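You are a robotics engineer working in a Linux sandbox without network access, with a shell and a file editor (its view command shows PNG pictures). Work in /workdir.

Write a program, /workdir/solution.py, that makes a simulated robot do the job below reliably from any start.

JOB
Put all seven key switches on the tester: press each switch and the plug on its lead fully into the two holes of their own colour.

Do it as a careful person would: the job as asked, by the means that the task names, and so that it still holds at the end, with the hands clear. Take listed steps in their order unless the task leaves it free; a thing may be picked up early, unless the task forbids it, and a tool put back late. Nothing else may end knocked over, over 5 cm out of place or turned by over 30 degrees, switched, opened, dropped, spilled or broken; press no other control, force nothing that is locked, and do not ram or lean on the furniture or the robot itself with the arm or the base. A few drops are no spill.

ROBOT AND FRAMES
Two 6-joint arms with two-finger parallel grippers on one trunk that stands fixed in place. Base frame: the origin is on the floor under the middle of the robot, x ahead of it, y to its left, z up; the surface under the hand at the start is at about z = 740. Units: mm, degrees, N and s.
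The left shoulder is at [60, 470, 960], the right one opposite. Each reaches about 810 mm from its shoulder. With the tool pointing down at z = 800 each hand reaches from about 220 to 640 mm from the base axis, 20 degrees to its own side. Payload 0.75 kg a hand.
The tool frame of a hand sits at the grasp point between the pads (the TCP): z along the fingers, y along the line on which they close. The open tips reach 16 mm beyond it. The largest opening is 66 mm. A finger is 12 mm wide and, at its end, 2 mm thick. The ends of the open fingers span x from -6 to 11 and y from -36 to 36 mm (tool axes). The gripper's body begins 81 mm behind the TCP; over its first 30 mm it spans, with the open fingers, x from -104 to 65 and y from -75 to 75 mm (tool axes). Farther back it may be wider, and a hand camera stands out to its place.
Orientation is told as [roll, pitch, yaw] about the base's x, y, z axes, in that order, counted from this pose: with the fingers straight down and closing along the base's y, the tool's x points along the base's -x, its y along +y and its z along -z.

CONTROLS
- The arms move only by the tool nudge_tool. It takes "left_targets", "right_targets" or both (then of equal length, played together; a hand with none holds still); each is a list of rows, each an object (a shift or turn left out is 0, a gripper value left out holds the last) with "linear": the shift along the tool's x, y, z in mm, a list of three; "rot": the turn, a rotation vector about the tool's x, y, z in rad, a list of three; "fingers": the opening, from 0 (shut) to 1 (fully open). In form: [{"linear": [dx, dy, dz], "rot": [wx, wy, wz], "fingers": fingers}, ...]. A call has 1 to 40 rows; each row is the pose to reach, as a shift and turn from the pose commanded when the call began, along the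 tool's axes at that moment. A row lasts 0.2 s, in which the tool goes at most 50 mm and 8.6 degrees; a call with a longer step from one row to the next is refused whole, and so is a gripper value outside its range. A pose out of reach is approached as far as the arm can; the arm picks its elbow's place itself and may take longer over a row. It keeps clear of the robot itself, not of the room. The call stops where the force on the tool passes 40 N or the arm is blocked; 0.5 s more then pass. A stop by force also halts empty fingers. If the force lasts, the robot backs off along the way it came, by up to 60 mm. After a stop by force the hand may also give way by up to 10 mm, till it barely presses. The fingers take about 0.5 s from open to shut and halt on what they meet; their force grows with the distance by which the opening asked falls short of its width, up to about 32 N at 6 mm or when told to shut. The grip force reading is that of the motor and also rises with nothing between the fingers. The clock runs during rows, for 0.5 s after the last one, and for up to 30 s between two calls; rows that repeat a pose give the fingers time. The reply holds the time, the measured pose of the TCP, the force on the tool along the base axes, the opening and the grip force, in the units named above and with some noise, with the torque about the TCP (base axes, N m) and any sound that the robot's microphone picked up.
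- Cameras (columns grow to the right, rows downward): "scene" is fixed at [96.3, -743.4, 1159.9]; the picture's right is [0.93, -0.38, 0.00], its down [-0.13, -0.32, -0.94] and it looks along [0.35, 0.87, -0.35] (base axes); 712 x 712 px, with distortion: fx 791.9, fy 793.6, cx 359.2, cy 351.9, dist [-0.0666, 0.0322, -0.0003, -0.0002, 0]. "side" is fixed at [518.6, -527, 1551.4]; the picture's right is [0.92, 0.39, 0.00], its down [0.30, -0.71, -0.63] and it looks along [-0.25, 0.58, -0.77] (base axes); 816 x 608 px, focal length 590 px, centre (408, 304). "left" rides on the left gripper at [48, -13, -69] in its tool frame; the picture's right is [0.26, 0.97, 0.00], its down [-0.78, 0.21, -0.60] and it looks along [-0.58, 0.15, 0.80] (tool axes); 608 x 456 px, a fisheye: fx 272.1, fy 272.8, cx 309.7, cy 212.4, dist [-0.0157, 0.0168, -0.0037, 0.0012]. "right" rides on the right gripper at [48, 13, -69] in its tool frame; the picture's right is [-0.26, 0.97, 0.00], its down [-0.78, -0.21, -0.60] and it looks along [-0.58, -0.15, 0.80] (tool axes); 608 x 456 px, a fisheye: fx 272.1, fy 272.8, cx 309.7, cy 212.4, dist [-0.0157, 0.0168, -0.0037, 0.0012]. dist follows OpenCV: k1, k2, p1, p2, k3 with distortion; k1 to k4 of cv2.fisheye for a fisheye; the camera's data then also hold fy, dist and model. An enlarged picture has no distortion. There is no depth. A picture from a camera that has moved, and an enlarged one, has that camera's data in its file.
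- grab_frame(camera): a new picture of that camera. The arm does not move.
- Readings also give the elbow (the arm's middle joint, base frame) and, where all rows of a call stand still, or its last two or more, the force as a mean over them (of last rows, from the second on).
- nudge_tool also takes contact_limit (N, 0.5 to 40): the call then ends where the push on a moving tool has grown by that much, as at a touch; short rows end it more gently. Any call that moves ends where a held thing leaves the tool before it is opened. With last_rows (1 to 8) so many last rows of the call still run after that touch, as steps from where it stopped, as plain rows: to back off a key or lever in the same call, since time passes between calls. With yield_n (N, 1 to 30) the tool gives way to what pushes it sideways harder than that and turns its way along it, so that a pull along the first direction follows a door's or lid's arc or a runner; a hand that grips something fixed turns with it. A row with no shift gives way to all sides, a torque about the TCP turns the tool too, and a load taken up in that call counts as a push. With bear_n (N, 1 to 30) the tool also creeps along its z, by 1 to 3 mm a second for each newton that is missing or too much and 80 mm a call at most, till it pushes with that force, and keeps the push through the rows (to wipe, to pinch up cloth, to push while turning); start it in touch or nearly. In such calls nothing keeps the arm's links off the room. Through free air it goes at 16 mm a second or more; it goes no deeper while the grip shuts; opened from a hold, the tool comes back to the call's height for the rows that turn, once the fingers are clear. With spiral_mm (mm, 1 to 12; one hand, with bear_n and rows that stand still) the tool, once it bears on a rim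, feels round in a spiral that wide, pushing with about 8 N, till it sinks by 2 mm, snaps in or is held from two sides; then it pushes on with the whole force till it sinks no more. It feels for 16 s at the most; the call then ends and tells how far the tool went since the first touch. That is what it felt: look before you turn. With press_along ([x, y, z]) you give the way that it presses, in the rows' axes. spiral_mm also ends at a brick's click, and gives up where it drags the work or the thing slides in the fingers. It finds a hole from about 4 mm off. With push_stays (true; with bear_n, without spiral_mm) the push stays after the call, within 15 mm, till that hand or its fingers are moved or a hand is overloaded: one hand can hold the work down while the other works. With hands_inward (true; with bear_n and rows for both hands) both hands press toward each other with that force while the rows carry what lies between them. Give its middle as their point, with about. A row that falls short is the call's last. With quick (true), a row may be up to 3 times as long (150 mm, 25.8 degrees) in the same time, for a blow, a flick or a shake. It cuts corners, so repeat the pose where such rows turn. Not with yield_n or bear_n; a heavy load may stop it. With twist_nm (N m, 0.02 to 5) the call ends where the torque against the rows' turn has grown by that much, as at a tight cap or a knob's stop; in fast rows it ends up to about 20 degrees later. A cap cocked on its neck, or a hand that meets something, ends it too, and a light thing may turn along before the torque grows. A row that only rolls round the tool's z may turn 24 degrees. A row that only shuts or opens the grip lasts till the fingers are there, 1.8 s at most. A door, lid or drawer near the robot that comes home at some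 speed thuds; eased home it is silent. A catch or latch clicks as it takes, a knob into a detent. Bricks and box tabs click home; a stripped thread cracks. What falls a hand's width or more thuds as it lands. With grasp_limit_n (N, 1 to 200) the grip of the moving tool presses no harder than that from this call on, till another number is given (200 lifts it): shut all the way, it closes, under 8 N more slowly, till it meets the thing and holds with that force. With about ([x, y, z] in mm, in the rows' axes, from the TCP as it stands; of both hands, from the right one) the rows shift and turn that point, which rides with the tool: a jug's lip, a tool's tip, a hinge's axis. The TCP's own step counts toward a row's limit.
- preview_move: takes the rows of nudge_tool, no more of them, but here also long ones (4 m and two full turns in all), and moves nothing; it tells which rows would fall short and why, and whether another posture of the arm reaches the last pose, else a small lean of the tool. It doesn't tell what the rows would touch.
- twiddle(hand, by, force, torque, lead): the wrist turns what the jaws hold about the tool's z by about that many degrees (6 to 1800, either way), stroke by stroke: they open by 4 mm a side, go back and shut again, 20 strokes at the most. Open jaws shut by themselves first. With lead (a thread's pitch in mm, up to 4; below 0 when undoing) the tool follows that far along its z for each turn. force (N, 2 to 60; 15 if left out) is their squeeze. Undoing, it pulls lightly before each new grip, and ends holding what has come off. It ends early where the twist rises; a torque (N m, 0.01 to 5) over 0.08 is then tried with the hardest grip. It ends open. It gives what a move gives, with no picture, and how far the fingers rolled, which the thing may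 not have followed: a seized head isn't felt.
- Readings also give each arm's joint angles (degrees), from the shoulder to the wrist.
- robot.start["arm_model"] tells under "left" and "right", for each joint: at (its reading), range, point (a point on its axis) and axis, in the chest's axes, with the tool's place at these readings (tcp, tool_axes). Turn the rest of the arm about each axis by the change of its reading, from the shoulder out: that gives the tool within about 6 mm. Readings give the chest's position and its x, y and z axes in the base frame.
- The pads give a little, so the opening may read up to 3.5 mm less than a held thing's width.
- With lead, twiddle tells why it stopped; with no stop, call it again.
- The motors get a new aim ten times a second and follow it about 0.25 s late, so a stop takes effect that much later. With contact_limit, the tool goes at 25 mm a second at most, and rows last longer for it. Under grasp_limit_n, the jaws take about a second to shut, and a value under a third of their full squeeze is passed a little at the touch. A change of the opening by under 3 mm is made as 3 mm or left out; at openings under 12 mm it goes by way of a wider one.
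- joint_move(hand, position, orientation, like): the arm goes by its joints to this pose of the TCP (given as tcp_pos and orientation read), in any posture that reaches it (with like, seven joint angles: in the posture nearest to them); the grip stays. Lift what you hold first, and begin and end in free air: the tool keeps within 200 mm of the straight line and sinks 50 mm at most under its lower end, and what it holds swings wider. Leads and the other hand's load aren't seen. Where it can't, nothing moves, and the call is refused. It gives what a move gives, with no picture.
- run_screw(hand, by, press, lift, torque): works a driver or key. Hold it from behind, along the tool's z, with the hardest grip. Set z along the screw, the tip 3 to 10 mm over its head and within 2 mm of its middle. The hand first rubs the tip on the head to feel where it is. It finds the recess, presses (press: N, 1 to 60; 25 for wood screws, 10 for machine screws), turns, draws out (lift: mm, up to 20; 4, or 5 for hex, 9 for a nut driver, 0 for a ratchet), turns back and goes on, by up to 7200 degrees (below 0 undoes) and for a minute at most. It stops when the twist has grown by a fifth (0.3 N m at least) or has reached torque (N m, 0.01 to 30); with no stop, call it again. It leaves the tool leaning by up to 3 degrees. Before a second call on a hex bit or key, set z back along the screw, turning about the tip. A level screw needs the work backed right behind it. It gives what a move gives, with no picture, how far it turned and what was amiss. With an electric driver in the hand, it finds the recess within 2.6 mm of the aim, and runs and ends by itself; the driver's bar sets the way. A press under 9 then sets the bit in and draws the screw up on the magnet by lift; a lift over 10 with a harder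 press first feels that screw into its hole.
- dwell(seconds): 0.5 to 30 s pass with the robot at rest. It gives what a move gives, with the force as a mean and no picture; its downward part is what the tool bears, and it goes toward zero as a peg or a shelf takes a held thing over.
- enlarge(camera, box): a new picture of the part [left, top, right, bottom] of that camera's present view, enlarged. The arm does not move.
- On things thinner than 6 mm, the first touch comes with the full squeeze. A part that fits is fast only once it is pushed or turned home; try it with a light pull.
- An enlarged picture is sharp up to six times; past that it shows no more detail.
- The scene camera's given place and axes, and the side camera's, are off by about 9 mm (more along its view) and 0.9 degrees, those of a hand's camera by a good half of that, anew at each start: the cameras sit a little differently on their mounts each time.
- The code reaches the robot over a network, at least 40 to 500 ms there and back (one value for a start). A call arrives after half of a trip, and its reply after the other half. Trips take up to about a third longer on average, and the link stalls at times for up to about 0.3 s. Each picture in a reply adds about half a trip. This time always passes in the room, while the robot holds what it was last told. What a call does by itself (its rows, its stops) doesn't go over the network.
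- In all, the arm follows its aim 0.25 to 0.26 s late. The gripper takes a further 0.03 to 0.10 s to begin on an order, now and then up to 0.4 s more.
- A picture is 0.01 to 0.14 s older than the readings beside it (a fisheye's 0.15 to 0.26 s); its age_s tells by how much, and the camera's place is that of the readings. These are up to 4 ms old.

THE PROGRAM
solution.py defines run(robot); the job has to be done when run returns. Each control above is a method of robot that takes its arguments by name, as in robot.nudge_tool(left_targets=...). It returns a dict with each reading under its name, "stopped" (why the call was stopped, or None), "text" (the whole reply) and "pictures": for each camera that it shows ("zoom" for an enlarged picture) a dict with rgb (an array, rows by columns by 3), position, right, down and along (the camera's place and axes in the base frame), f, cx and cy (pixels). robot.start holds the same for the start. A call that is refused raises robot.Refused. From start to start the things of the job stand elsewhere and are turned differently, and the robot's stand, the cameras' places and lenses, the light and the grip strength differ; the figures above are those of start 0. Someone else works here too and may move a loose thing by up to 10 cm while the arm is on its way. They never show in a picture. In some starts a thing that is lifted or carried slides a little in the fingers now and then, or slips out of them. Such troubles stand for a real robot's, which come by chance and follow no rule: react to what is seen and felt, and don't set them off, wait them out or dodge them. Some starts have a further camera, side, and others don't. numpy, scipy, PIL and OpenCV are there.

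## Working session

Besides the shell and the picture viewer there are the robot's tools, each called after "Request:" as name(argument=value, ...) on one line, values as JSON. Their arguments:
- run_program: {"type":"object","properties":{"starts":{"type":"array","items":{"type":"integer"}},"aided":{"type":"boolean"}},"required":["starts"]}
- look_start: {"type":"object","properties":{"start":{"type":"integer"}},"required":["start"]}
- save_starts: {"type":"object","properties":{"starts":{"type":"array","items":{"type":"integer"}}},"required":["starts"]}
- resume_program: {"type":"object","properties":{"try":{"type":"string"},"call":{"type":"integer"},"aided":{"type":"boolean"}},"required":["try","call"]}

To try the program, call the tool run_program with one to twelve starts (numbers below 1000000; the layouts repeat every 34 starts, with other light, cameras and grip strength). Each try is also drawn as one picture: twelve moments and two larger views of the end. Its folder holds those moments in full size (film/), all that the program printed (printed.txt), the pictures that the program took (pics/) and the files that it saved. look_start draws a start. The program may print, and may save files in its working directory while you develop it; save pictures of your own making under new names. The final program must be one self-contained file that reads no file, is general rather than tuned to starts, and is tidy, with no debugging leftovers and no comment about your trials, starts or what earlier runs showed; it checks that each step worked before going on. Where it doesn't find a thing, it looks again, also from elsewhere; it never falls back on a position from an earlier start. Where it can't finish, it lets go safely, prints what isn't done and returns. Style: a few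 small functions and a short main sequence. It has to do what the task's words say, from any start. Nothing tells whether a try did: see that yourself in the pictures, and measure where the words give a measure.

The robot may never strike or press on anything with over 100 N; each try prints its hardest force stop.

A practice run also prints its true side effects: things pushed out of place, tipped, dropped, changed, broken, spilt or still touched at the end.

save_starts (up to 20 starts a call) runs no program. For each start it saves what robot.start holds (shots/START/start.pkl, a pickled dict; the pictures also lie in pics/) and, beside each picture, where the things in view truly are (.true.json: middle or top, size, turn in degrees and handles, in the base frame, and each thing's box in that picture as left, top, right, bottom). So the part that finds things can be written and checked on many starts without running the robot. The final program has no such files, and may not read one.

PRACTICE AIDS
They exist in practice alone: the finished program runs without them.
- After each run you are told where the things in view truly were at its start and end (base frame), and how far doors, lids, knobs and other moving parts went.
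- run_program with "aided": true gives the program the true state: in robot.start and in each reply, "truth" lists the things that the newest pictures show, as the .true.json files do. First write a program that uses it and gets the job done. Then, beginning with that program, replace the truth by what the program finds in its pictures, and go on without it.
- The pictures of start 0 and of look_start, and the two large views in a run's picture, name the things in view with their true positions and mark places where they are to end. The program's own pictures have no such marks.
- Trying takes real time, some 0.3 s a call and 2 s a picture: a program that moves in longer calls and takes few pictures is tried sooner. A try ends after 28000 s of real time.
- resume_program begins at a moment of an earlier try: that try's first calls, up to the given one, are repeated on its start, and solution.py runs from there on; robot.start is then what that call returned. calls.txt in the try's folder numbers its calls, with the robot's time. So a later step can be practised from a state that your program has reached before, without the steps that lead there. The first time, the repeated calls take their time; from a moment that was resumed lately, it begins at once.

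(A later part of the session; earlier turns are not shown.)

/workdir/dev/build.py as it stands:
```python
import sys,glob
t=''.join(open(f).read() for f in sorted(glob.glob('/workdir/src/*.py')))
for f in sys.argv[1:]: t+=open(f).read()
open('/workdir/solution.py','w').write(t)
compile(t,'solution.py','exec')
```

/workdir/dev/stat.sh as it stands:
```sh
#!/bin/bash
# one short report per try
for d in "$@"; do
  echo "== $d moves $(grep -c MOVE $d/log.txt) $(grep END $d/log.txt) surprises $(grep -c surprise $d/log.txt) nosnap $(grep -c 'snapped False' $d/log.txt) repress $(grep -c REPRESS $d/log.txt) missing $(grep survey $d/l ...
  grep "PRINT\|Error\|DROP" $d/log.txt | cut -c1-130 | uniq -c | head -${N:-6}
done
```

Request:
run_program(starts=[432,433,434,435,436,437,438,439,440,441,462,470])

```text
start 432: the program ran to its end; ended at 1206 s after 641 calls; force stops 0; side effects: none; picture: runs/039_start432/film.png
truly, at the start (base frame, mm): red switch lead middle [372.0, -148.0, 744.0]; red key switch middle [413.0, -90.0, 750.0], turned -57.0 degrees; red test plug middle [443.0, -132.0, 746.0], turned -57.0 degrees; white switch lead middle [415.0, 401.0, 744.0]; white key switch middle [484.0, 384.0, 750.0], turned -126.0 degrees; white test plug middle [455.0, 341.0, 746.0], turned -126.0 degrees; green switch lead middle [368.0, -235.0, 744.0]; green key switch middle [438.0, -217.0, 750.0], turned -98.0 degrees; green test plug middle [432.0, -269.0, 746.0], turned -98.0 degrees; orange switch lead middle [370.0, 167.0, 744.0]; orange key switch middle [425.0, 168.0, 750.0], turned -93.0 degrees; orange test plug middle [425.0, 115.0, 746.0], turned -93.0 degrees; blue switch lead middle [326.0, -368.0, 744.0]; blue key switch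 middle [362.0, -306.0, 750.0], turned -52.0 degrees; blue test plug middle [395.0, -346.0, 746.0], turned -52.0 degrees; yellow switch lead middle [242.0, 20.0, 744.0]
truly, at the end (base frame, mm): red switch lead middle [410.0, 245.0, 766.0]; red key switch middle [474.0, 267.0, 777.0], turned -89.0 degrees; red test plug middle [477.0, 226.0, 777.0], turned -89.0 degrees; white switch lead middle [411.0, 160.0, 766.0]; white key switch middle [475.0, 183.0, 777.0], turned -89.0 degrees; white test plug middle [478.0, 142.0, 777.0], turned -89.0 degrees; green switch lead middle [412.0, 78.0, 766.0]; green key switch middle [477.0, 99.0, 777.0], turned -89.0 degrees; green test plug middle [479.0, 59.0, 777.0], turned -89.0 degrees; orange switch lead middle [421.0, 13.0, 766.0]; orange key switch middle [478.0, 15.0, 777.0], turned -89.0 degrees; orange test plug middle [480.0, -26.0, 777.0], turned -89.0 degrees; blue switch lead middle [414.0, -89.0, 767.0]; blue key switch middle [479.0, -69.0, 777.0], turned -89.0 degrees; blue test plug middle [481.0, -109.0, 777.0], turned -89.0 degrees; yellow switch lead middle [415.0, -176.0, 768.0]

start 433: the program ran to its end; ended at 1368 s after 737 calls; force stops 0; side effects: none; picture: runs/039_start433/film.png
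truly, at the start (base frame, mm): red switch lead middle [338.0, -169.0, 744.0]; red key switch middle [396.0, -128.0, 750.0], turned -77.0 degrees; red test plug middle [410.0, -179.0, 746.0], turned -77.0 degrees; white switch lead middle [405.0, 214.0, 744.0]; white key switch middle [471.0, 221.0, 750.0], turned -97.0 degrees; white test plug middle [466.0, 169.0, 746.0], turned -97.0 degrees; green switch lead middle [315.0, -286.0, 744.0]; green key switch middle [369.0, -239.0, 750.0], turned -71.0 degrees; green test plug middle [387.0, -288.0, 746.0], turned -71.0 degrees; orange switch lead middle [303.0, 165.0, 744.0]; orange key switch middle [367.0, 198.0, 750.0], turned -85.0 degrees; orange test plug middle [373.0, 146.0, 746.0], turned -85.0 degrees; blue switch lead middle [426.0, -404.0, 744.0]; blue key switch middle [470.0, -348.0, 750.0], turned -61.0 degrees; blue test plug middle [497.0, -393.0, 746.0], turned -61.0 degrees; yellow switch lead middle [400.0, 2.0, 744.0]
truly, at the end (base frame, mm): red switch lead middle [450.0, 232.0, 765.0]; red key switch middle [515.0, 251.0, 777.0], turned -91.0 degrees; red test plug middle [516.0, 210.0, 777.0], turned -91.0 degrees; white switch lead middle [450.0, 158.0, 766.0]; white key switch middle [513.0, 167.0, 777.0], turned -91.0 degrees; white test plug middle [514.0, 126.0, 777.0], turned -91.0 degrees; green switch lead middle [446.0, 64.0, 766.0]; green key switch middle [511.0, 82.0, 777.0], turned -91.0 degrees; green test plug middle [512.0, 42.0, 777.0], turned -91.0 degrees; orange switch lead middle [444.0, -23.0, 766.0]; orange key switch middle [509.0, -1.0, 777.0], turned -92.0 degrees; orange test plug middle [510.0, -42.0, 777.0], turned -91.0 degrees; blue switch lead middle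 [443.0, -103.0, 767.0]; blue key switch middle [508.0, -85.0, 777.0], turned -91.0 degrees; blue test plug middle [508.0, -125.0, 777.0], turned -91.0 degrees; yellow switch lead middle [441.0, -189.0, 766.0]

start 434: the program ran to its end; ended at 1672 s after 733 calls; force stops 0; side effects: none; picture: runs/039_start434/film.png
truly, at the start (base frame, mm): red switch lead middle [335.0, -120.0, 744.0]; red key switch middle [396.0, -83.0, 750.0], turned -80.0 degrees; red test plug middle [407.0, -134.0, 746.0], turned -80.0 degrees; white switch lead middle [278.0, 401.0, 744.0]; white key switch middle [349.0, 391.0, 750.0], turned -120.0 degrees; white test plug middle [325.0, 345.0, 746.0], turned -120.0 degrees; green switch lead middle [255.0, -205.0, 744.0]; green key switch middle [320.0, -176.0, 750.0], turned -88.0 degrees; green test plug middle [323.0, -228.0, 746.0], turned -88.0 degrees; orange switch lead middle [276.0, 225.0, 744.0]; orange key switch middle [334.0, 268.0, 750.0], turned -76.0 degrees; orange test plug middle [348.0, 217.0, 746.0], turned -76.0 degrees; blue switch lead middle [373.0, -328.0, 744.0]; blue key switch middle [442.0, -311.0, 750.0], turned -99.0 degrees; blue test plug middle [436.0, -363.0, 746.0], turned -99.0 degrees; yellow switch lead middle [309.0, 12.0, 744.0]
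truly, at the end (base frame, mm): red switch lead middle [391.0, 296.0, 765.0]; red key switch middle [456.0, 313.0, 777.0], turned -92.0 degrees; red test plug middle [457.0, 273.0, 777.0], turned -92.0 degrees; white switch lead middle [389.0, 210.0, 764.0]; white key switch middle [453.0, 229.0, 777.0], turned -92.0 degrees; white test plug middle [454.0, 189.0, 777.0], turned -92.0 degrees; green switch lead middle [386.0, 126.0, 765.0]; green key switch middle [451.0, 145.0, 777.0], turned -92.0 degrees; green test plug middle [451.0, 105.0, 777.0], turned -92.0 degrees; orange switch lead middle [383.0, 41.0, 764.0]; orange key switch middle [448.0, 61.0, 777.0], turned -92.0 degrees; orange test plug middle [448.0, 21.0, 777.0], turned -91.0 degrees; blue switch lead middle [380.0, -41.0, 766.0]; blue key switch middle [445.0, -23.0, 777.0], turned -92.0 degrees; blue test plug middle [446.0, -63.0, 777.0], turned -92.0 degrees; yellow switch lead middle [378.0, -126.0, 765.0]

start 435: the program ran to its end; ended at 1163 s after 633 calls; force stops 0; side effects: none; picture: runs/039_start435/film.png
truly, at the start (base frame, mm): red switch lead middle [365.0, -183.0, 744.0]; red key switch middle [412.0, -130.0, 750.0], turned -62.0 degrees; red test plug middle [438.0, -175.0, 746.0], turned -62.0 degrees; white switch lead middle [381.0, 317.0, 744.0]; white key switch middle [447.0, 346.0, 750.0], turned -88.0 degrees; white test plug middle [450.0, 294.0, 746.0], turned -88.0 degrees; green switch lead middle [302.0, -263.0, 744.0]; green key switch middle [360.0, -221.0, 750.0], turned -76.0 degrees; green test plug middle [374.0, -271.0, 746.0], turned -76.0 degrees; orange switch lead middle [388.0, 144.0, 744.0]; orange key switch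 middle [430.0, 201.0, 750.0], turned -59.0 degrees; orange test plug middle [458.0, 158.0, 746.0], turned -58.0 degrees; blue switch lead middle [382.0, -321.0, 744.0]; blue key switch middle [453.0, -329.0, 750.0], turned -119.0 degrees; blue test plug middle [430.0, -376.0, 746.0], turned -119.0 degrees; yellow switch lead middle [398.0, -4.0, 744.0]
truly, at the end (base frame, mm): red switch lead middle [450.0, 214.0, 765.0]; red key switch middle [515.0, 230.0, 777.0], turned -91.0 degrees; red test plug middle [515.0, 190.0, 777.0], turned -91.0 degrees; white switch lead middle [447.0, 126.0, 766.0]; white key switch middle [513.0, 146.0, 777.0], turned -92.0 degrees; white test plug middle [513.0, 106.0, 777.0], turned -91.0 degrees; green switch lead middle [445.0, 43.0, 765.0]; green key switch middle [510.0, 62.0, 777.0], turned -91.0 degrees; green test plug middle [511.0, 22.0, 777.0], turned -91.0 degrees; orange switch lead middle [443.0, -43.0, 765.0]; orange key switch middle [508.0, -22.0, 777.0], turned -92.0 degrees; orange test plug middle [509.0, -62.0, 777.0], turned -91.0 degrees; blue switch lead middle [441.0, -125.0, 766.0]; blue key switch middle [506.0, -106.0, 777.0], turned -91.0 degrees; blue test plug middle [507.0, -146.0, 777.0], turned -91.0 degrees; yellow switch lead middle [440.0, -207.0, 765.0]

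start 436: the program ran to its end; ended at 1191 s after 643 calls; force stops 0; side effects: none; picture: runs/039_start436/film.png
truly, at the start (base frame, mm): red switch lead middle [263.0, 39.0, 744.0]; red key switch middle [334.0, 34.0, 750.0], turned -116.0 degrees; red test plug middle [313.0, -14.0, 746.0], turned -116.0 degrees; white switch lead middle [307.0, 436.0, 744.0]; white key switch middle [349.0, 494.0, 750.0], turned -59.0 degrees; white test plug middle [378.0, 451.0, 746.0], turned -59.0 degrees; green switch lead middle [237.0, -83.0, 744.0]; green key switch middle [307.0, -65.0, 750.0], turned -98.0 degrees; green test plug middle [301.0, -117.0, 746.0], turned -98.0 degrees; orange switch lead middle [345.0, 325.0, 744.0]; orange key switch middle [387.0, 382.0, 750.0], turned -59.0 degrees; orange test plug middle [415.0, 339.0, 746.0], turned -58.0 degrees; blue switch lead middle [321.0, -183.0, 744.0]; blue key switch middle [392.0, -173.0, 750.0], turned -104.0 degrees; blue test plug middle [381.0, -224.0, 746.0], turned -104.0 degrees; yellow switch lead middle [255.0, 143.0, 744.0]
truly, at the end (base frame, mm): red switch lead middle [383.0, 386.0, 766.0]; red key switch middle [446.0, 411.0, 777.0], turned -86.0 degrees; red test plug middle [450.0, 371.0, 777.0], turned -85.0 degrees; white switch lead middle [389.0, 301.0, 766.0]; white key switch middle [452.0, 327.0, 777.0], turned -86.0 degrees; white test plug middle [457.0, 287.0, 777.0], turned -85.0 degrees; green switch lead middle [396.0, 218.0, 767.0]; green key switch middle [459.0, 244.0, 777.0], turned -86.0 degrees; green test plug middle [464.0, 204.0, 777.0], turned -85.0 degrees; orange switch lead middle [403.0, 134.0, 765.0]; orange key switch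 middle [465.0, 160.0, 777.0], turned -86.0 degrees; orange test plug middle [470.0, 120.0, 777.0], turned -85.0 degrees; blue switch lead middle [409.0, 52.0, 767.0]; blue key switch middle [472.0, 76.0, 777.0], turned -86.0 degrees; blue test plug middle [477.0, 36.0, 777.0], turned -85.0 degrees; yellow switch lead middle [416.0, -35.0, 767.0]

start 437: the program ran to its end; ended at 1396 s after 692 calls; force stops 0; side effects: none; picture: runs/039_start437/film.png
truly, at the start (base frame, mm): red switch lead middle [301.0, -176.0, 744.0]; red key switch middle [356.0, -132.0, 750.0], turned -73.0 degrees; red test plug middle [373.0, -181.0, 746.0], turned -73.0 degrees; white switch lead middle [440.0, 394.0, 744.0]; white key switch middle [512.0, 396.0, 750.0], turned -111.0 degrees; white test plug middle [495.0, 347.0, 746.0], turned -111.0 degrees; green switch lead middle [400.0, -279.0, 744.0]; green key switch middle [466.0, -251.0, 750.0], turned -90.0 degrees; green test plug middle [468.0, -303.0, 746.0], turned -90.0 degrees; orange switch lead middle [283.0, 219.0, 744.0]; orange key switch middle [355.0, 225.0, 750.0], turned -108.0 degrees; orange test plug middle [341.0, 175.0, 746.0], turned -107.0 degrees; blue switch lead middle [440.0, -458.0, 744.0]; blue key switch middle [477.0, -397.0, 750.0], turned -53.0 degrees; blue test plug middle [510.0, -438.0, 746.0], turned -53.0 degrees; yellow switch lead middle [329.0, -30.0, 744.0]
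truly, at the end (base frame, mm): red switch lead middle [431.0, 239.0, 765.0]; red key switch middle [496.0, 260.0, 777.0], turned -90.0 degrees; red test plug middle [498.0, 220.0, 777.0], turned -89.0 degrees; white switch lead middle [432.0, 154.0, 766.0]; white key switch middle [496.0, 176.0, 777.0], turned -90.0 degrees; white test plug middle [498.0, 136.0, 777.0], turned -89.0 degrees; green switch lead middle [432.0, 71.0, 766.0]; green key switch middle [497.0, 92.0, 777.0], turned -89.0 degrees; green test plug middle [499.0, 52.0, 777.0], turned -89.0 degrees; orange switch lead middle [433.0, -15.0, 766.0]; orange key switch middle [497.0, 8.0, 777.0], turned -90.0 degrees; orange test plug middle [499.0, -32.0, 777.0], turned -89.0 degrees; blue switch lead middle [434.0, -96.0, 766.0]; blue key switch middle [498.0, -76.0, 777.0], turned -90.0 degrees; blue test plug middle [500.0, -116.0, 777.0], turned -89.0 degrees; yellow switch lead middle [435.0, -181.0, 765.0]

start 438: the program ran to its end; ended at 1437 s after 724 calls; force stops 0; side effects: none; picture: runs/039_start438/film.png
truly, at the start (base frame, mm): red switch lead middle [298.0, -159.0, 744.0]; red key switch middle [356.0, -118.0, 750.0], turned -77.0 degrees; red test plug middle [370.0, -169.0, 746.0], turned -77.0 degrees; white switch lead middle [355.0, 429.0, 744.0]; white key switch middle [426.0, 422.0, 750.0], turned -118.0 degrees; white test plug middle [404.0, 375.0, 746.0], turned -118.0 degrees; green switch lead middle [228.0, -228.0, 744.0]; green key switch middle [299.0, -238.0, 750.0], turned -120.0 degrees; green test plug middle [275.0, -284.0, 746.0], turned -120.0 degrees; orange switch lead middle [253.0, 233.0, 744.0]; orange key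 switch middle [322.0, 215.0, 750.0], turned -127.0 degrees; orange test plug middle [292.0, 173.0, 746.0], turned -127.0 degrees; blue switch lead middle [240.0, -399.0, 744.0]; blue key switch middle [307.0, -375.0, 750.0], turned -93.0 degrees; blue test plug middle [306.0, -427.0, 746.0], turned -93.0 degrees; yellow switch lead middle [225.0, 3.0, 744.0]
truly, at the end (base frame, mm): red switch lead middle [370.0, 257.0, 766.0]; red key switch middle [435.0, 273.0, 777.0], turned -94.0 degrees; red test plug middle [434.0, 233.0, 777.0], turned -94.0 degrees; white switch lead middle [364.0, 172.0, 766.0]; white key switch middle [430.0, 189.0, 777.0], turned -94.0 degrees; white test plug middle [429.0, 149.0, 777.0], turned -93.0 degrees; green switch lead middle [359.0, 90.0, 766.0]; green key switch middle [425.0, 105.0, 777.0], turned -93.0 degrees; green test plug middle [424.0, 65.0, 777.0], turned -94.0 degrees; orange switch lead middle [354.0, 4.0, 765.0]; orange key switch middle [419.0, 21.0, 777.0], turned -94.0 degrees; orange test plug middle [418.0, -19.0, 777.0], turned -93.0 degrees; blue switch lead middle [348.0, -79.0, 766.0]; blue key switch middle [414.0, -62.0, 777.0], turned -94.0 degrees; blue test plug middle [413.0, -103.0, 777.0], turned -94.0 degrees; yellow switch lead middle [343.0, -164.0, 766.0]

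start 439: the program ran to its end; ended at 1192 s after 640 calls; force stops 0; side effects: none; picture: runs/039_start439/film.png
truly, at the start (base frame, mm): red switch lead middle [415.0, -111.0, 744.0]; red key switch middle [471.0, -98.0, 750.0], turned -83.0 degrees; red test plug middle [479.0, -150.0, 746.0], turned -83.0 degrees; white switch lead middle [307.0, 382.0, 744.0]; white key switch middle [354.0, 436.0, 750.0], turned -64.0 degrees; white test plug middle [379.0, 390.0, 746.0], turned -64.0 degrees; green switch lead middle [301.0, -109.0, 744.0]; green key switch middle [372.0, -104.0, 750.0], turned -108.0 degrees; green test plug middle [357.0, -154.0, 746.0], turned -108.0 degrees; orange switch lead middle [267.0, 282.0, 744.0]; orange key switch middle [337.0, 300.0, 750.0], turned -97.0 degrees; orange test plug middle [332.0, 249.0, 746.0], turned -97.0 degrees; blue switch lead middle [406.0, -289.0, 744.0]; blue key switch middle [476.0, -275.0, 750.0], turned -101.0 degrees; blue test plug middle [468.0, -327.0, 746.0], turned -101.0 degrees; yellow switch lead middle [372.0, -16.0, 744.0]
truly, at the end (base frame, mm): red switch lead middle [474.0, 368.0, 767.0]; red key switch middle [531.0, 370.0, 777.0], turned -90.0 degrees; red test plug middle [533.0, 330.0, 777.0], turned -89.0 degrees; white switch lead middle [467.0, 263.0, 766.0]; white key switch middle [532.0, 286.0, 777.0], turned -90.0 degrees; white test plug middle [534.0, 246.0, 777.0], turned -89.0 degrees; green switch lead middle [468.0, 180.0, 768.0]; green key switch middle [533.0, 202.0, 777.0], turned -89.0 degrees; green test plug middle [535.0, 162.0, 777.0], turned -89.0 degrees; orange switch lead middle [469.0, 95.0, 767.0]; orange key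 switch middle [534.0, 118.0, 777.0], turned -89.0 degrees; orange test plug middle [536.0, 78.0, 777.0], turned -89.0 degrees; blue switch lead middle [471.0, 14.0, 766.0]; blue key switch middle [535.0, 34.0, 777.0], turned -90.0 degrees; blue test plug middle [537.0, -6.0, 777.0], turned -89.0 degrees; yellow switch lead middle [472.0, -69.0, 766.0]

start 440: the program ran to its end; ended at 1465 s after 722 calls; force stops 0; side effects: none; picture: runs/039_start440/film.png
truly, at the start (base frame, mm): red switch lead middle [316.0, -142.0, 744.0]; red key switch middle [382.0, -115.0, 750.0], turned -90.0 degrees; red test plug middle [383.0, -167.0, 746.0], turned -90.0 degrees; white switch lead middle [241.0, 284.0, 742.0]; white key switch middle [310.0, 300.0, 750.0], turned -100.0 degrees; white test plug middle [303.0, 248.0, 746.0], turned -100.0 degrees; green switch lead middle [298.0, -277.0, 744.0]; green key switch middle [358.0, -239.0, 750.0], turned -80.0 degrees; green test plug middle [369.0, -290.0, 746.0], turned -80.0 degrees; orange switch lead middle [363.0, 181.0, 744.0]; orange key switch middle [420.0, 225.0, 750.0], turned -75.0 degrees; orange test plug middle [435.0, 175.0, 746.0], turned -75.0 degrees; blue switch lead middle [278.0, -344.0, 744.0]; blue key switch middle [349.0, -343.0, 750.0], turned -112.0 degrees; blue test plug middle [332.0, -392.0, 746.0], turned -112.0 degrees; yellow switch lead middle [328.0, -28.0, 744.0]
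truly, at the end (base frame, mm): red switch lead middle [407.0, 205.0, 765.0]; red key switch middle [468.0, 233.0, 777.0], turned -83.0 degrees; red test plug middle [474.0, 193.0, 777.0], turned -83.0 degrees; white switch lead middle [416.0, 120.0, 767.0]; white key switch middle [478.0, 149.0, 777.0], turned -84.0 degrees; white test plug middle [484.0, 110.0, 777.0], turned -83.0 degrees; green switch lead middle [425.0, 39.0, 766.0]; green key switch middle [487.0, 66.0, 777.0], turned -84.0 degrees; green test plug middle [494.0, 26.0, 777.0], turned -83.0 degrees; orange switch lead middle [436.0, -47.0, 765.0]; orange key switch middle [497.0, -18.0, 777.0], turned -84.0 degrees; orange test plug middle [503.0, -57.0, 777.0], turned -83.0 degrees; blue switch lead middle [445.0, -130.0, 766.0]; blue key switch middle [507.0, -101.0, 777.0], turned -83.0 degrees; blue test plug middle [513.0, -141.0, 777.0], turned -83.0 degrees; yellow switch lead middle [455.0, -212.0, 765.0]

start 441: the program ran to its end; ended at 1279 s after 682 calls; force stops 0; side effects: none; picture: runs/039_start441/film.png
truly, at the start (base frame, mm): red switch lead middle [323.0, -45.0, 744.0]; red key switch middle [393.0, -31.0, 750.0], turned -101.0 degrees; red test plug middle [385.0, -83.0, 746.0], turned -101.0 degrees; white switch lead middle [418.0, 489.0, 744.0]; white key switch middle [490.0, 491.0, 750.0], turned -110.0 degrees; white test plug middle [474.0, 442.0, 746.0], turned -110.0 degrees; green switch lead middle [389.0, -157.0, 744.0]; green key switch middle [459.0, -141.0, 750.0], turned -100.0 degrees; green test plug middle [452.0, -193.0, 746.0], turned -100.0 degrees; orange switch lead middle [286.0, 294.0, 744.0]; orange key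 switch middle [353.0, 319.0, 750.0], turned -92.0 degrees; orange test plug middle [353.0, 267.0, 746.0], turned -92.0 degrees; blue switch lead middle [289.0, -236.0, 744.0]; blue key switch middle [360.0, -233.0, 750.0], turned -110.0 degrees; blue test plug middle [344.0, -283.0, 746.0], turned -109.0 degrees; yellow switch lead middle [356.0, 40.0, 744.0]
truly, at the end (base frame, mm): red switch lead middle [432.0, 348.0, 767.0]; red key switch middle [497.0, 368.0, 777.0], turned -90.0 degrees; red test plug middle [499.0, 328.0, 777.0], turned -90.0 degrees; white switch lead middle [433.0, 262.0, 765.0]; white key switch middle [497.0, 284.0, 777.0], turned -90.0 degrees; white test plug middle [499.0, 244.0, 777.0], turned -90.0 degrees; green switch lead middle [433.0, 179.0, 765.0]; green key switch middle [498.0, 200.0, 777.0], turned -90.0 degrees; green test plug middle [499.0, 160.0, 777.0], turned -89.0 degrees; orange switch lead middle [433.0, 95.0, 766.0]; orange key switch middle [498.0, 116.0, 777.0], turned -90.0 degrees; orange test plug middle [500.0, 76.0, 777.0], turned -90.0 degrees; blue switch lead middle [434.0, 12.0, 766.0]; blue key switch middle [498.0, 32.0, 777.0], turned -90.0 degrees; blue test plug middle [500.0, -8.0, 777.0], turned -90.0 degrees; yellow switch lead middle [434.0, -75.0, 764.0]

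start 462: the program ran to its end; ended at 1460 s after 699 calls; force stops 0; side effects: none; picture: runs/039_start462/film.png
truly, at the start (base frame, mm): red switch lead middle [285.0, -14.0, 744.0]; red key switch middle [356.0, -13.0, 750.0], turned -111.0 degrees; red test plug middle [339.0, -62.0, 746.0], turned -111.0 degrees; white switch lead middle [354.0, 408.0, 744.0]; white key switch middle [399.0, 464.0, 750.0], turned -61.0 degrees; white test plug middle [426.0, 419.0, 746.0], turned -61.0 degrees; green switch lead middle [351.0, -130.0, 744.0]; green key switch middle [414.0, -97.0, 750.0], turned -84.0 degrees; green test plug middle [421.0, -149.0, 746.0], turned -84.0 degrees; orange switch lead middle [316.0, 317.0, 744.0]; orange key switch middle [387.0, 313.0, 750.0], turned -116.0 degrees; orange test plug middle [366.0, 265.0, 746.0], turned -116.0 degrees; blue switch lead middle [350.0, -287.0, 744.0]; blue key switch middle [404.0, -240.0, 750.0], turned -71.0 degrees; blue test plug middle [423.0, -288.0, 746.0], turned -71.0 degrees; yellow switch lead middle [331.0, 62.0, 744.0]
truly, at the end (base frame, mm): red switch lead middle [405.0, 323.0, 767.0]; red key switch middle [467.0, 350.0, 777.0], turned -84.0 degrees; red test plug middle [473.0, 310.0, 777.0], turned -84.0 degrees; white switch lead middle [414.0, 239.0, 765.0]; white key switch middle [476.0, 266.0, 777.0], turned -84.0 degrees; white test plug middle [482.0, 227.0, 777.0], turned -84.0 degrees; green switch lead middle [423.0, 155.0, 766.0]; green key switch middle [485.0, 183.0, 777.0], turned -84.0 degrees; green test plug middle [491.0, 143.0, 777.0], turned -84.0 degrees; orange switch lead middle [432.0, 71.0, 765.0]; orange key switch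 middle [494.0, 99.0, 777.0], turned -84.0 degrees; orange test plug middle [499.0, 60.0, 777.0], turned -84.0 degrees; blue switch lead middle [440.0, -9.0, 766.0]; blue key switch middle [502.0, 16.0, 777.0], turned -85.0 degrees; blue test plug middle [508.0, -24.0, 777.0], turned -84.0 degrees; yellow switch lead middle [449.0, -94.0, 765.0]

start 470: the program ran to its end; ended at 1395 s after 651 calls; force stops 0; side effects: none; picture: runs/039_start470/film.png
truly, at the start (base frame, mm): red switch lead middle [263.0, 39.0, 744.0]; red key switch middle [334.0, 34.0, 750.0], turned -116.0 degrees; red test plug middle [313.0, -14.0, 746.0], turned -116.0 degrees; white switch lead middle [307.0, 436.0, 744.0]; white key switch middle [349.0, 494.0, 750.0], turned -59.0 degrees; white test plug middle [378.0, 451.0, 746.0], turned -59.0 degrees; green switch lead middle [237.0, -83.0, 744.0]; green key switch middle [307.0, -65.0, 750.0], turned -98.0 degrees; green test plug middle [301.0, -117.0, 746.0], turned -98.0 degrees; orange switch lead middle [345.0, 325.0, 744.0]; orange key switch middle [387.0, 382.0, 750.0], turned -59.0 degrees; orange test plug middle [415.0, 339.0, 746.0], turned -58.0 degrees; blue switch lead middle [321.0, -183.0, 744.0]; blue key switch middle [392.0, -173.0, 750.0], turned -104.0 degrees; blue test plug middle [381.0, -224.0, 746.0], turned -104.0 degrees; yellow switch lead middle [255.0, 143.0, 744.0]
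truly, at the end (base frame, mm): red switch lead middle [383.0, 386.0, 766.0]; red key switch middle [445.0, 411.0, 777.0], turned -86.0 degrees; red test plug middle [450.0, 371.0, 777.0], turned -85.0 degrees; white switch lead middle [390.0, 301.0, 764.0]; white key switch middle [452.0, 327.0, 777.0], turned -86.0 degrees; white test plug middle [457.0, 287.0, 777.0], turned -85.0 degrees; green switch lead middle [396.0, 218.0, 766.0]; green key switch middle [459.0, 244.0, 777.0], turned -86.0 degrees; green test plug middle [464.0, 204.0, 777.0], turned -85.0 degrees; orange switch lead middle [403.0, 133.0, 765.0]; orange key switch middle [465.0, 160.0, 777.0], turned -86.0 degrees; orange test plug middle [470.0, 120.0, 777.0], turned -85.0 degrees; blue switch lead middle [409.0, 51.0, 767.0]; blue key switch middle [472.0, 76.0, 777.0], turned -85.0 degrees; blue test plug middle [477.0, 36.0, 777.0], turned -85.0 degrees; yellow switch lead middle [416.0, -35.0, 765.0]
```

```bash
cd /workdir && dev/stat.sh runs/039_* && grep -h REFINGER runs/039_*/log.txt; python3 dev/build.py && wc -l solution.py && grep -n "print(\|open(\|pickle\|truth\|imwrite\|#" solution.py; python3 -m pyflakes solution.py 2>&1 | head; cp solution.py tmp/final_candidate.py; rm -rf runs/038_*/pics
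```

```text
== runs/039_start432 moves 17 [c641 t1206 f178] END surprises 0 nosnap 0 repress 0 missing 0 maxshort -0.48 0.94 
== runs/039_start433 moves 20 [c737 t1368 f196] END surprises 0 nosnap 0 repress 0 missing 0 maxshort -0.31 0.32 
== runs/039_start434 moves 21 [c733 t1672 f202] END surprises 0 nosnap 0 repress 0 missing 0 maxshort -0.29 0.32 
== runs/039_start435 moves 17 [c633 t1162 f178] END surprises 0 nosnap 0 repress 0 missing 0 maxshort -0.23 0.56 
== runs/039_start436 moves 17 [c643 t1191 f178] END surprises 0 nosnap 0 repress 0 missing 0 maxshort -0.63 0.36 
== runs/039_start437 moves 19 [c692 t1396 f190] END surprises 0 nosnap 0 repress 0 missing 0 maxshort -0.37 0.28 
== runs/039_start438 moves 20 [c724 t1437 f199] END surprises 0 nosnap 0 repress 0 missing 0 maxshort -0.24 0.17 
== runs/039_start439 moves 17 [c640 t1192 f178] END surprises 0 nosnap 0 repress 0 missing 0 maxshort -0.68 0.25 
== runs/039_start440 moves 18 [c722 t1465 f186] END surprises 0 nosnap 0 repress 0 missing 0 maxshort -0.34 0.33 
== runs/039_start441 moves 19 [c682 t1279 f190] END surprises 0 nosnap 0 repress 0 missing 0 maxshort -0.32 0.45 
== runs/039_start462 moves 19 [c699 t1460 f190] END surprises 0 nosnap 0 repress 0 missing 0 maxshort -0.22 0.36 
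== runs/039_start470 moves 18 [c651 t1395 f184] END surprises 0 nosnap 0 repress 0 missing 0 maxshort -0.56 0.24 
REFINGER left 0.99 -> 1.00 [-0.02 -0.02  0.07 -0.03 -0.04 -0.08]
REFINGER right 0.99 -> 1.00 [-0.02 -0.01 -0.07  0.01 -0.09 -0.  ]
REFINGER left 0.94 -> 0.95 [-0.06 -0.01  0.1   0.02 -0.08 -0.01]
REFINGER right 1.00 -> 0.94 [-0.05 -0.03  0.14  0.07 -0.1   0.02]
REFINGER left 0.97 -> 0.93 [-0.1  -0.01  0.13 -0.04 -0.19 -0.07]
REFINGER right 1.00 -> 1.00 [-0.01 -0.04  0.07  0.05 -0.05 -0.02]
REFINGER left 0.96 -> 0.99 [-0.01 -0.01  0.01 -0.01  0.02 -0.01]
REFINGER right 0.99 -> 0.92 [-0.04 -0.05  0.18  0.07 -0.01 -0.  ]
REFINGER left 0.97 -> 1.00 [-0.06 -0.01  0.28 -0.01 -0.05 -0.03]
REFINGER right 1.00 -> 0.99 [-0.05 -0.01  0.09  0.05 -0.13  0.04]
REFINGER left 0.98 -> 0.94 [-0.03 -0.    0.12 -0.02 -0.01 -0.02]
REFINGER right 1.00 -> 1.00 [-0.07  0.03  0.3   0.03 -0.13  0.11]
REFINGER left 0.99 -> 0.98 [-0.06  0.01  0.15  0.05 -0.17  0.08]
REFINGER right 1.00 -> 0.89 [-0.12  0.02 -0.01  0.08 -0.3   0.08]
REFINGER left 0.99 -> 0.98 [-0.02  0.02  0.12  0.05 -0.06  0.06]
REFINGER right 1.00 -> 1.00 [-0.03 -0.04  0.12 -0.02  0.02 -0.02]
REFINGER left 1.00 -> 0.96 [-0.02 -0.03  0.09  0.05  0.   -0.01]
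REFINGER right 1.00 -> 0.97 [-0.03 -0.01  0.07  0.01 -0.05  0.04]
REFINGER left 0.99 -> 0.96 [-0.02 -0.02  0.13  0.   -0.09 -0.04]
REFINGER right 0.99 -> 1.00 [ 0.05  0.03 -0.17 -0.15  0.13 -0.02]
REFINGER left 1.00 -> 0.97 [-0.04  0.02  0.06 -0.02 -0.12  0.03]
REFINGER right 1.00 -> 1.00 [-0.01 -0.01 -0.03  0.01 -0.01  0.01]
REFINGER left 1.00 -> 1.00 [-0.03  0.02  0.17 -0.02 -0.    0.01]
REFINGER right 0.99 -> 1.00 [-0.05 -0.01  0.05  0.02 -0.16  0.02]
1448 solution.py
19:# ---------------------------------------------------------------- geometry
85:# ---------------------------------------------------------------- pictures and model fitting
242:# ---------------------------------------------------------------- the fingers
244:# Corners of a finger in tool axes, with y counted outward from the gap.
300:# ---------------------------------------------------------------- the tester
301:# Its frame lies in the middle of its face, at the height of the holes: x into the face, y to the left, z up.
365:# ---------------------------------------------------------------- switches and plugs
366:# A part's frame lies in the middle of its coloured body, with x toward its tip.
500:# ---------------------------------------------------------------- the arms
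802:# ---------------------------------------------------------------- looking
899:# ---------------------------------------------------------------- planning
968:def footprint(ends):
981:    return {colour: footprint({kind: frame for (c, kind), frame in parts.items() if c == colour})
1011:        points = apply(frames, np.pad(footprint({'switch': np.eye(4)}), ((0, 0), (0, 1))))
1097:# ---------------------------------------------------------------- handling
1398:# ---------------------------------------------------------------- the job
1442:            print(trouble)
1448:    print('Not done:', ', '.join(map(' '.join, sorted(undone))) or 'the last check')
python3.13: No module named pyflakes
```

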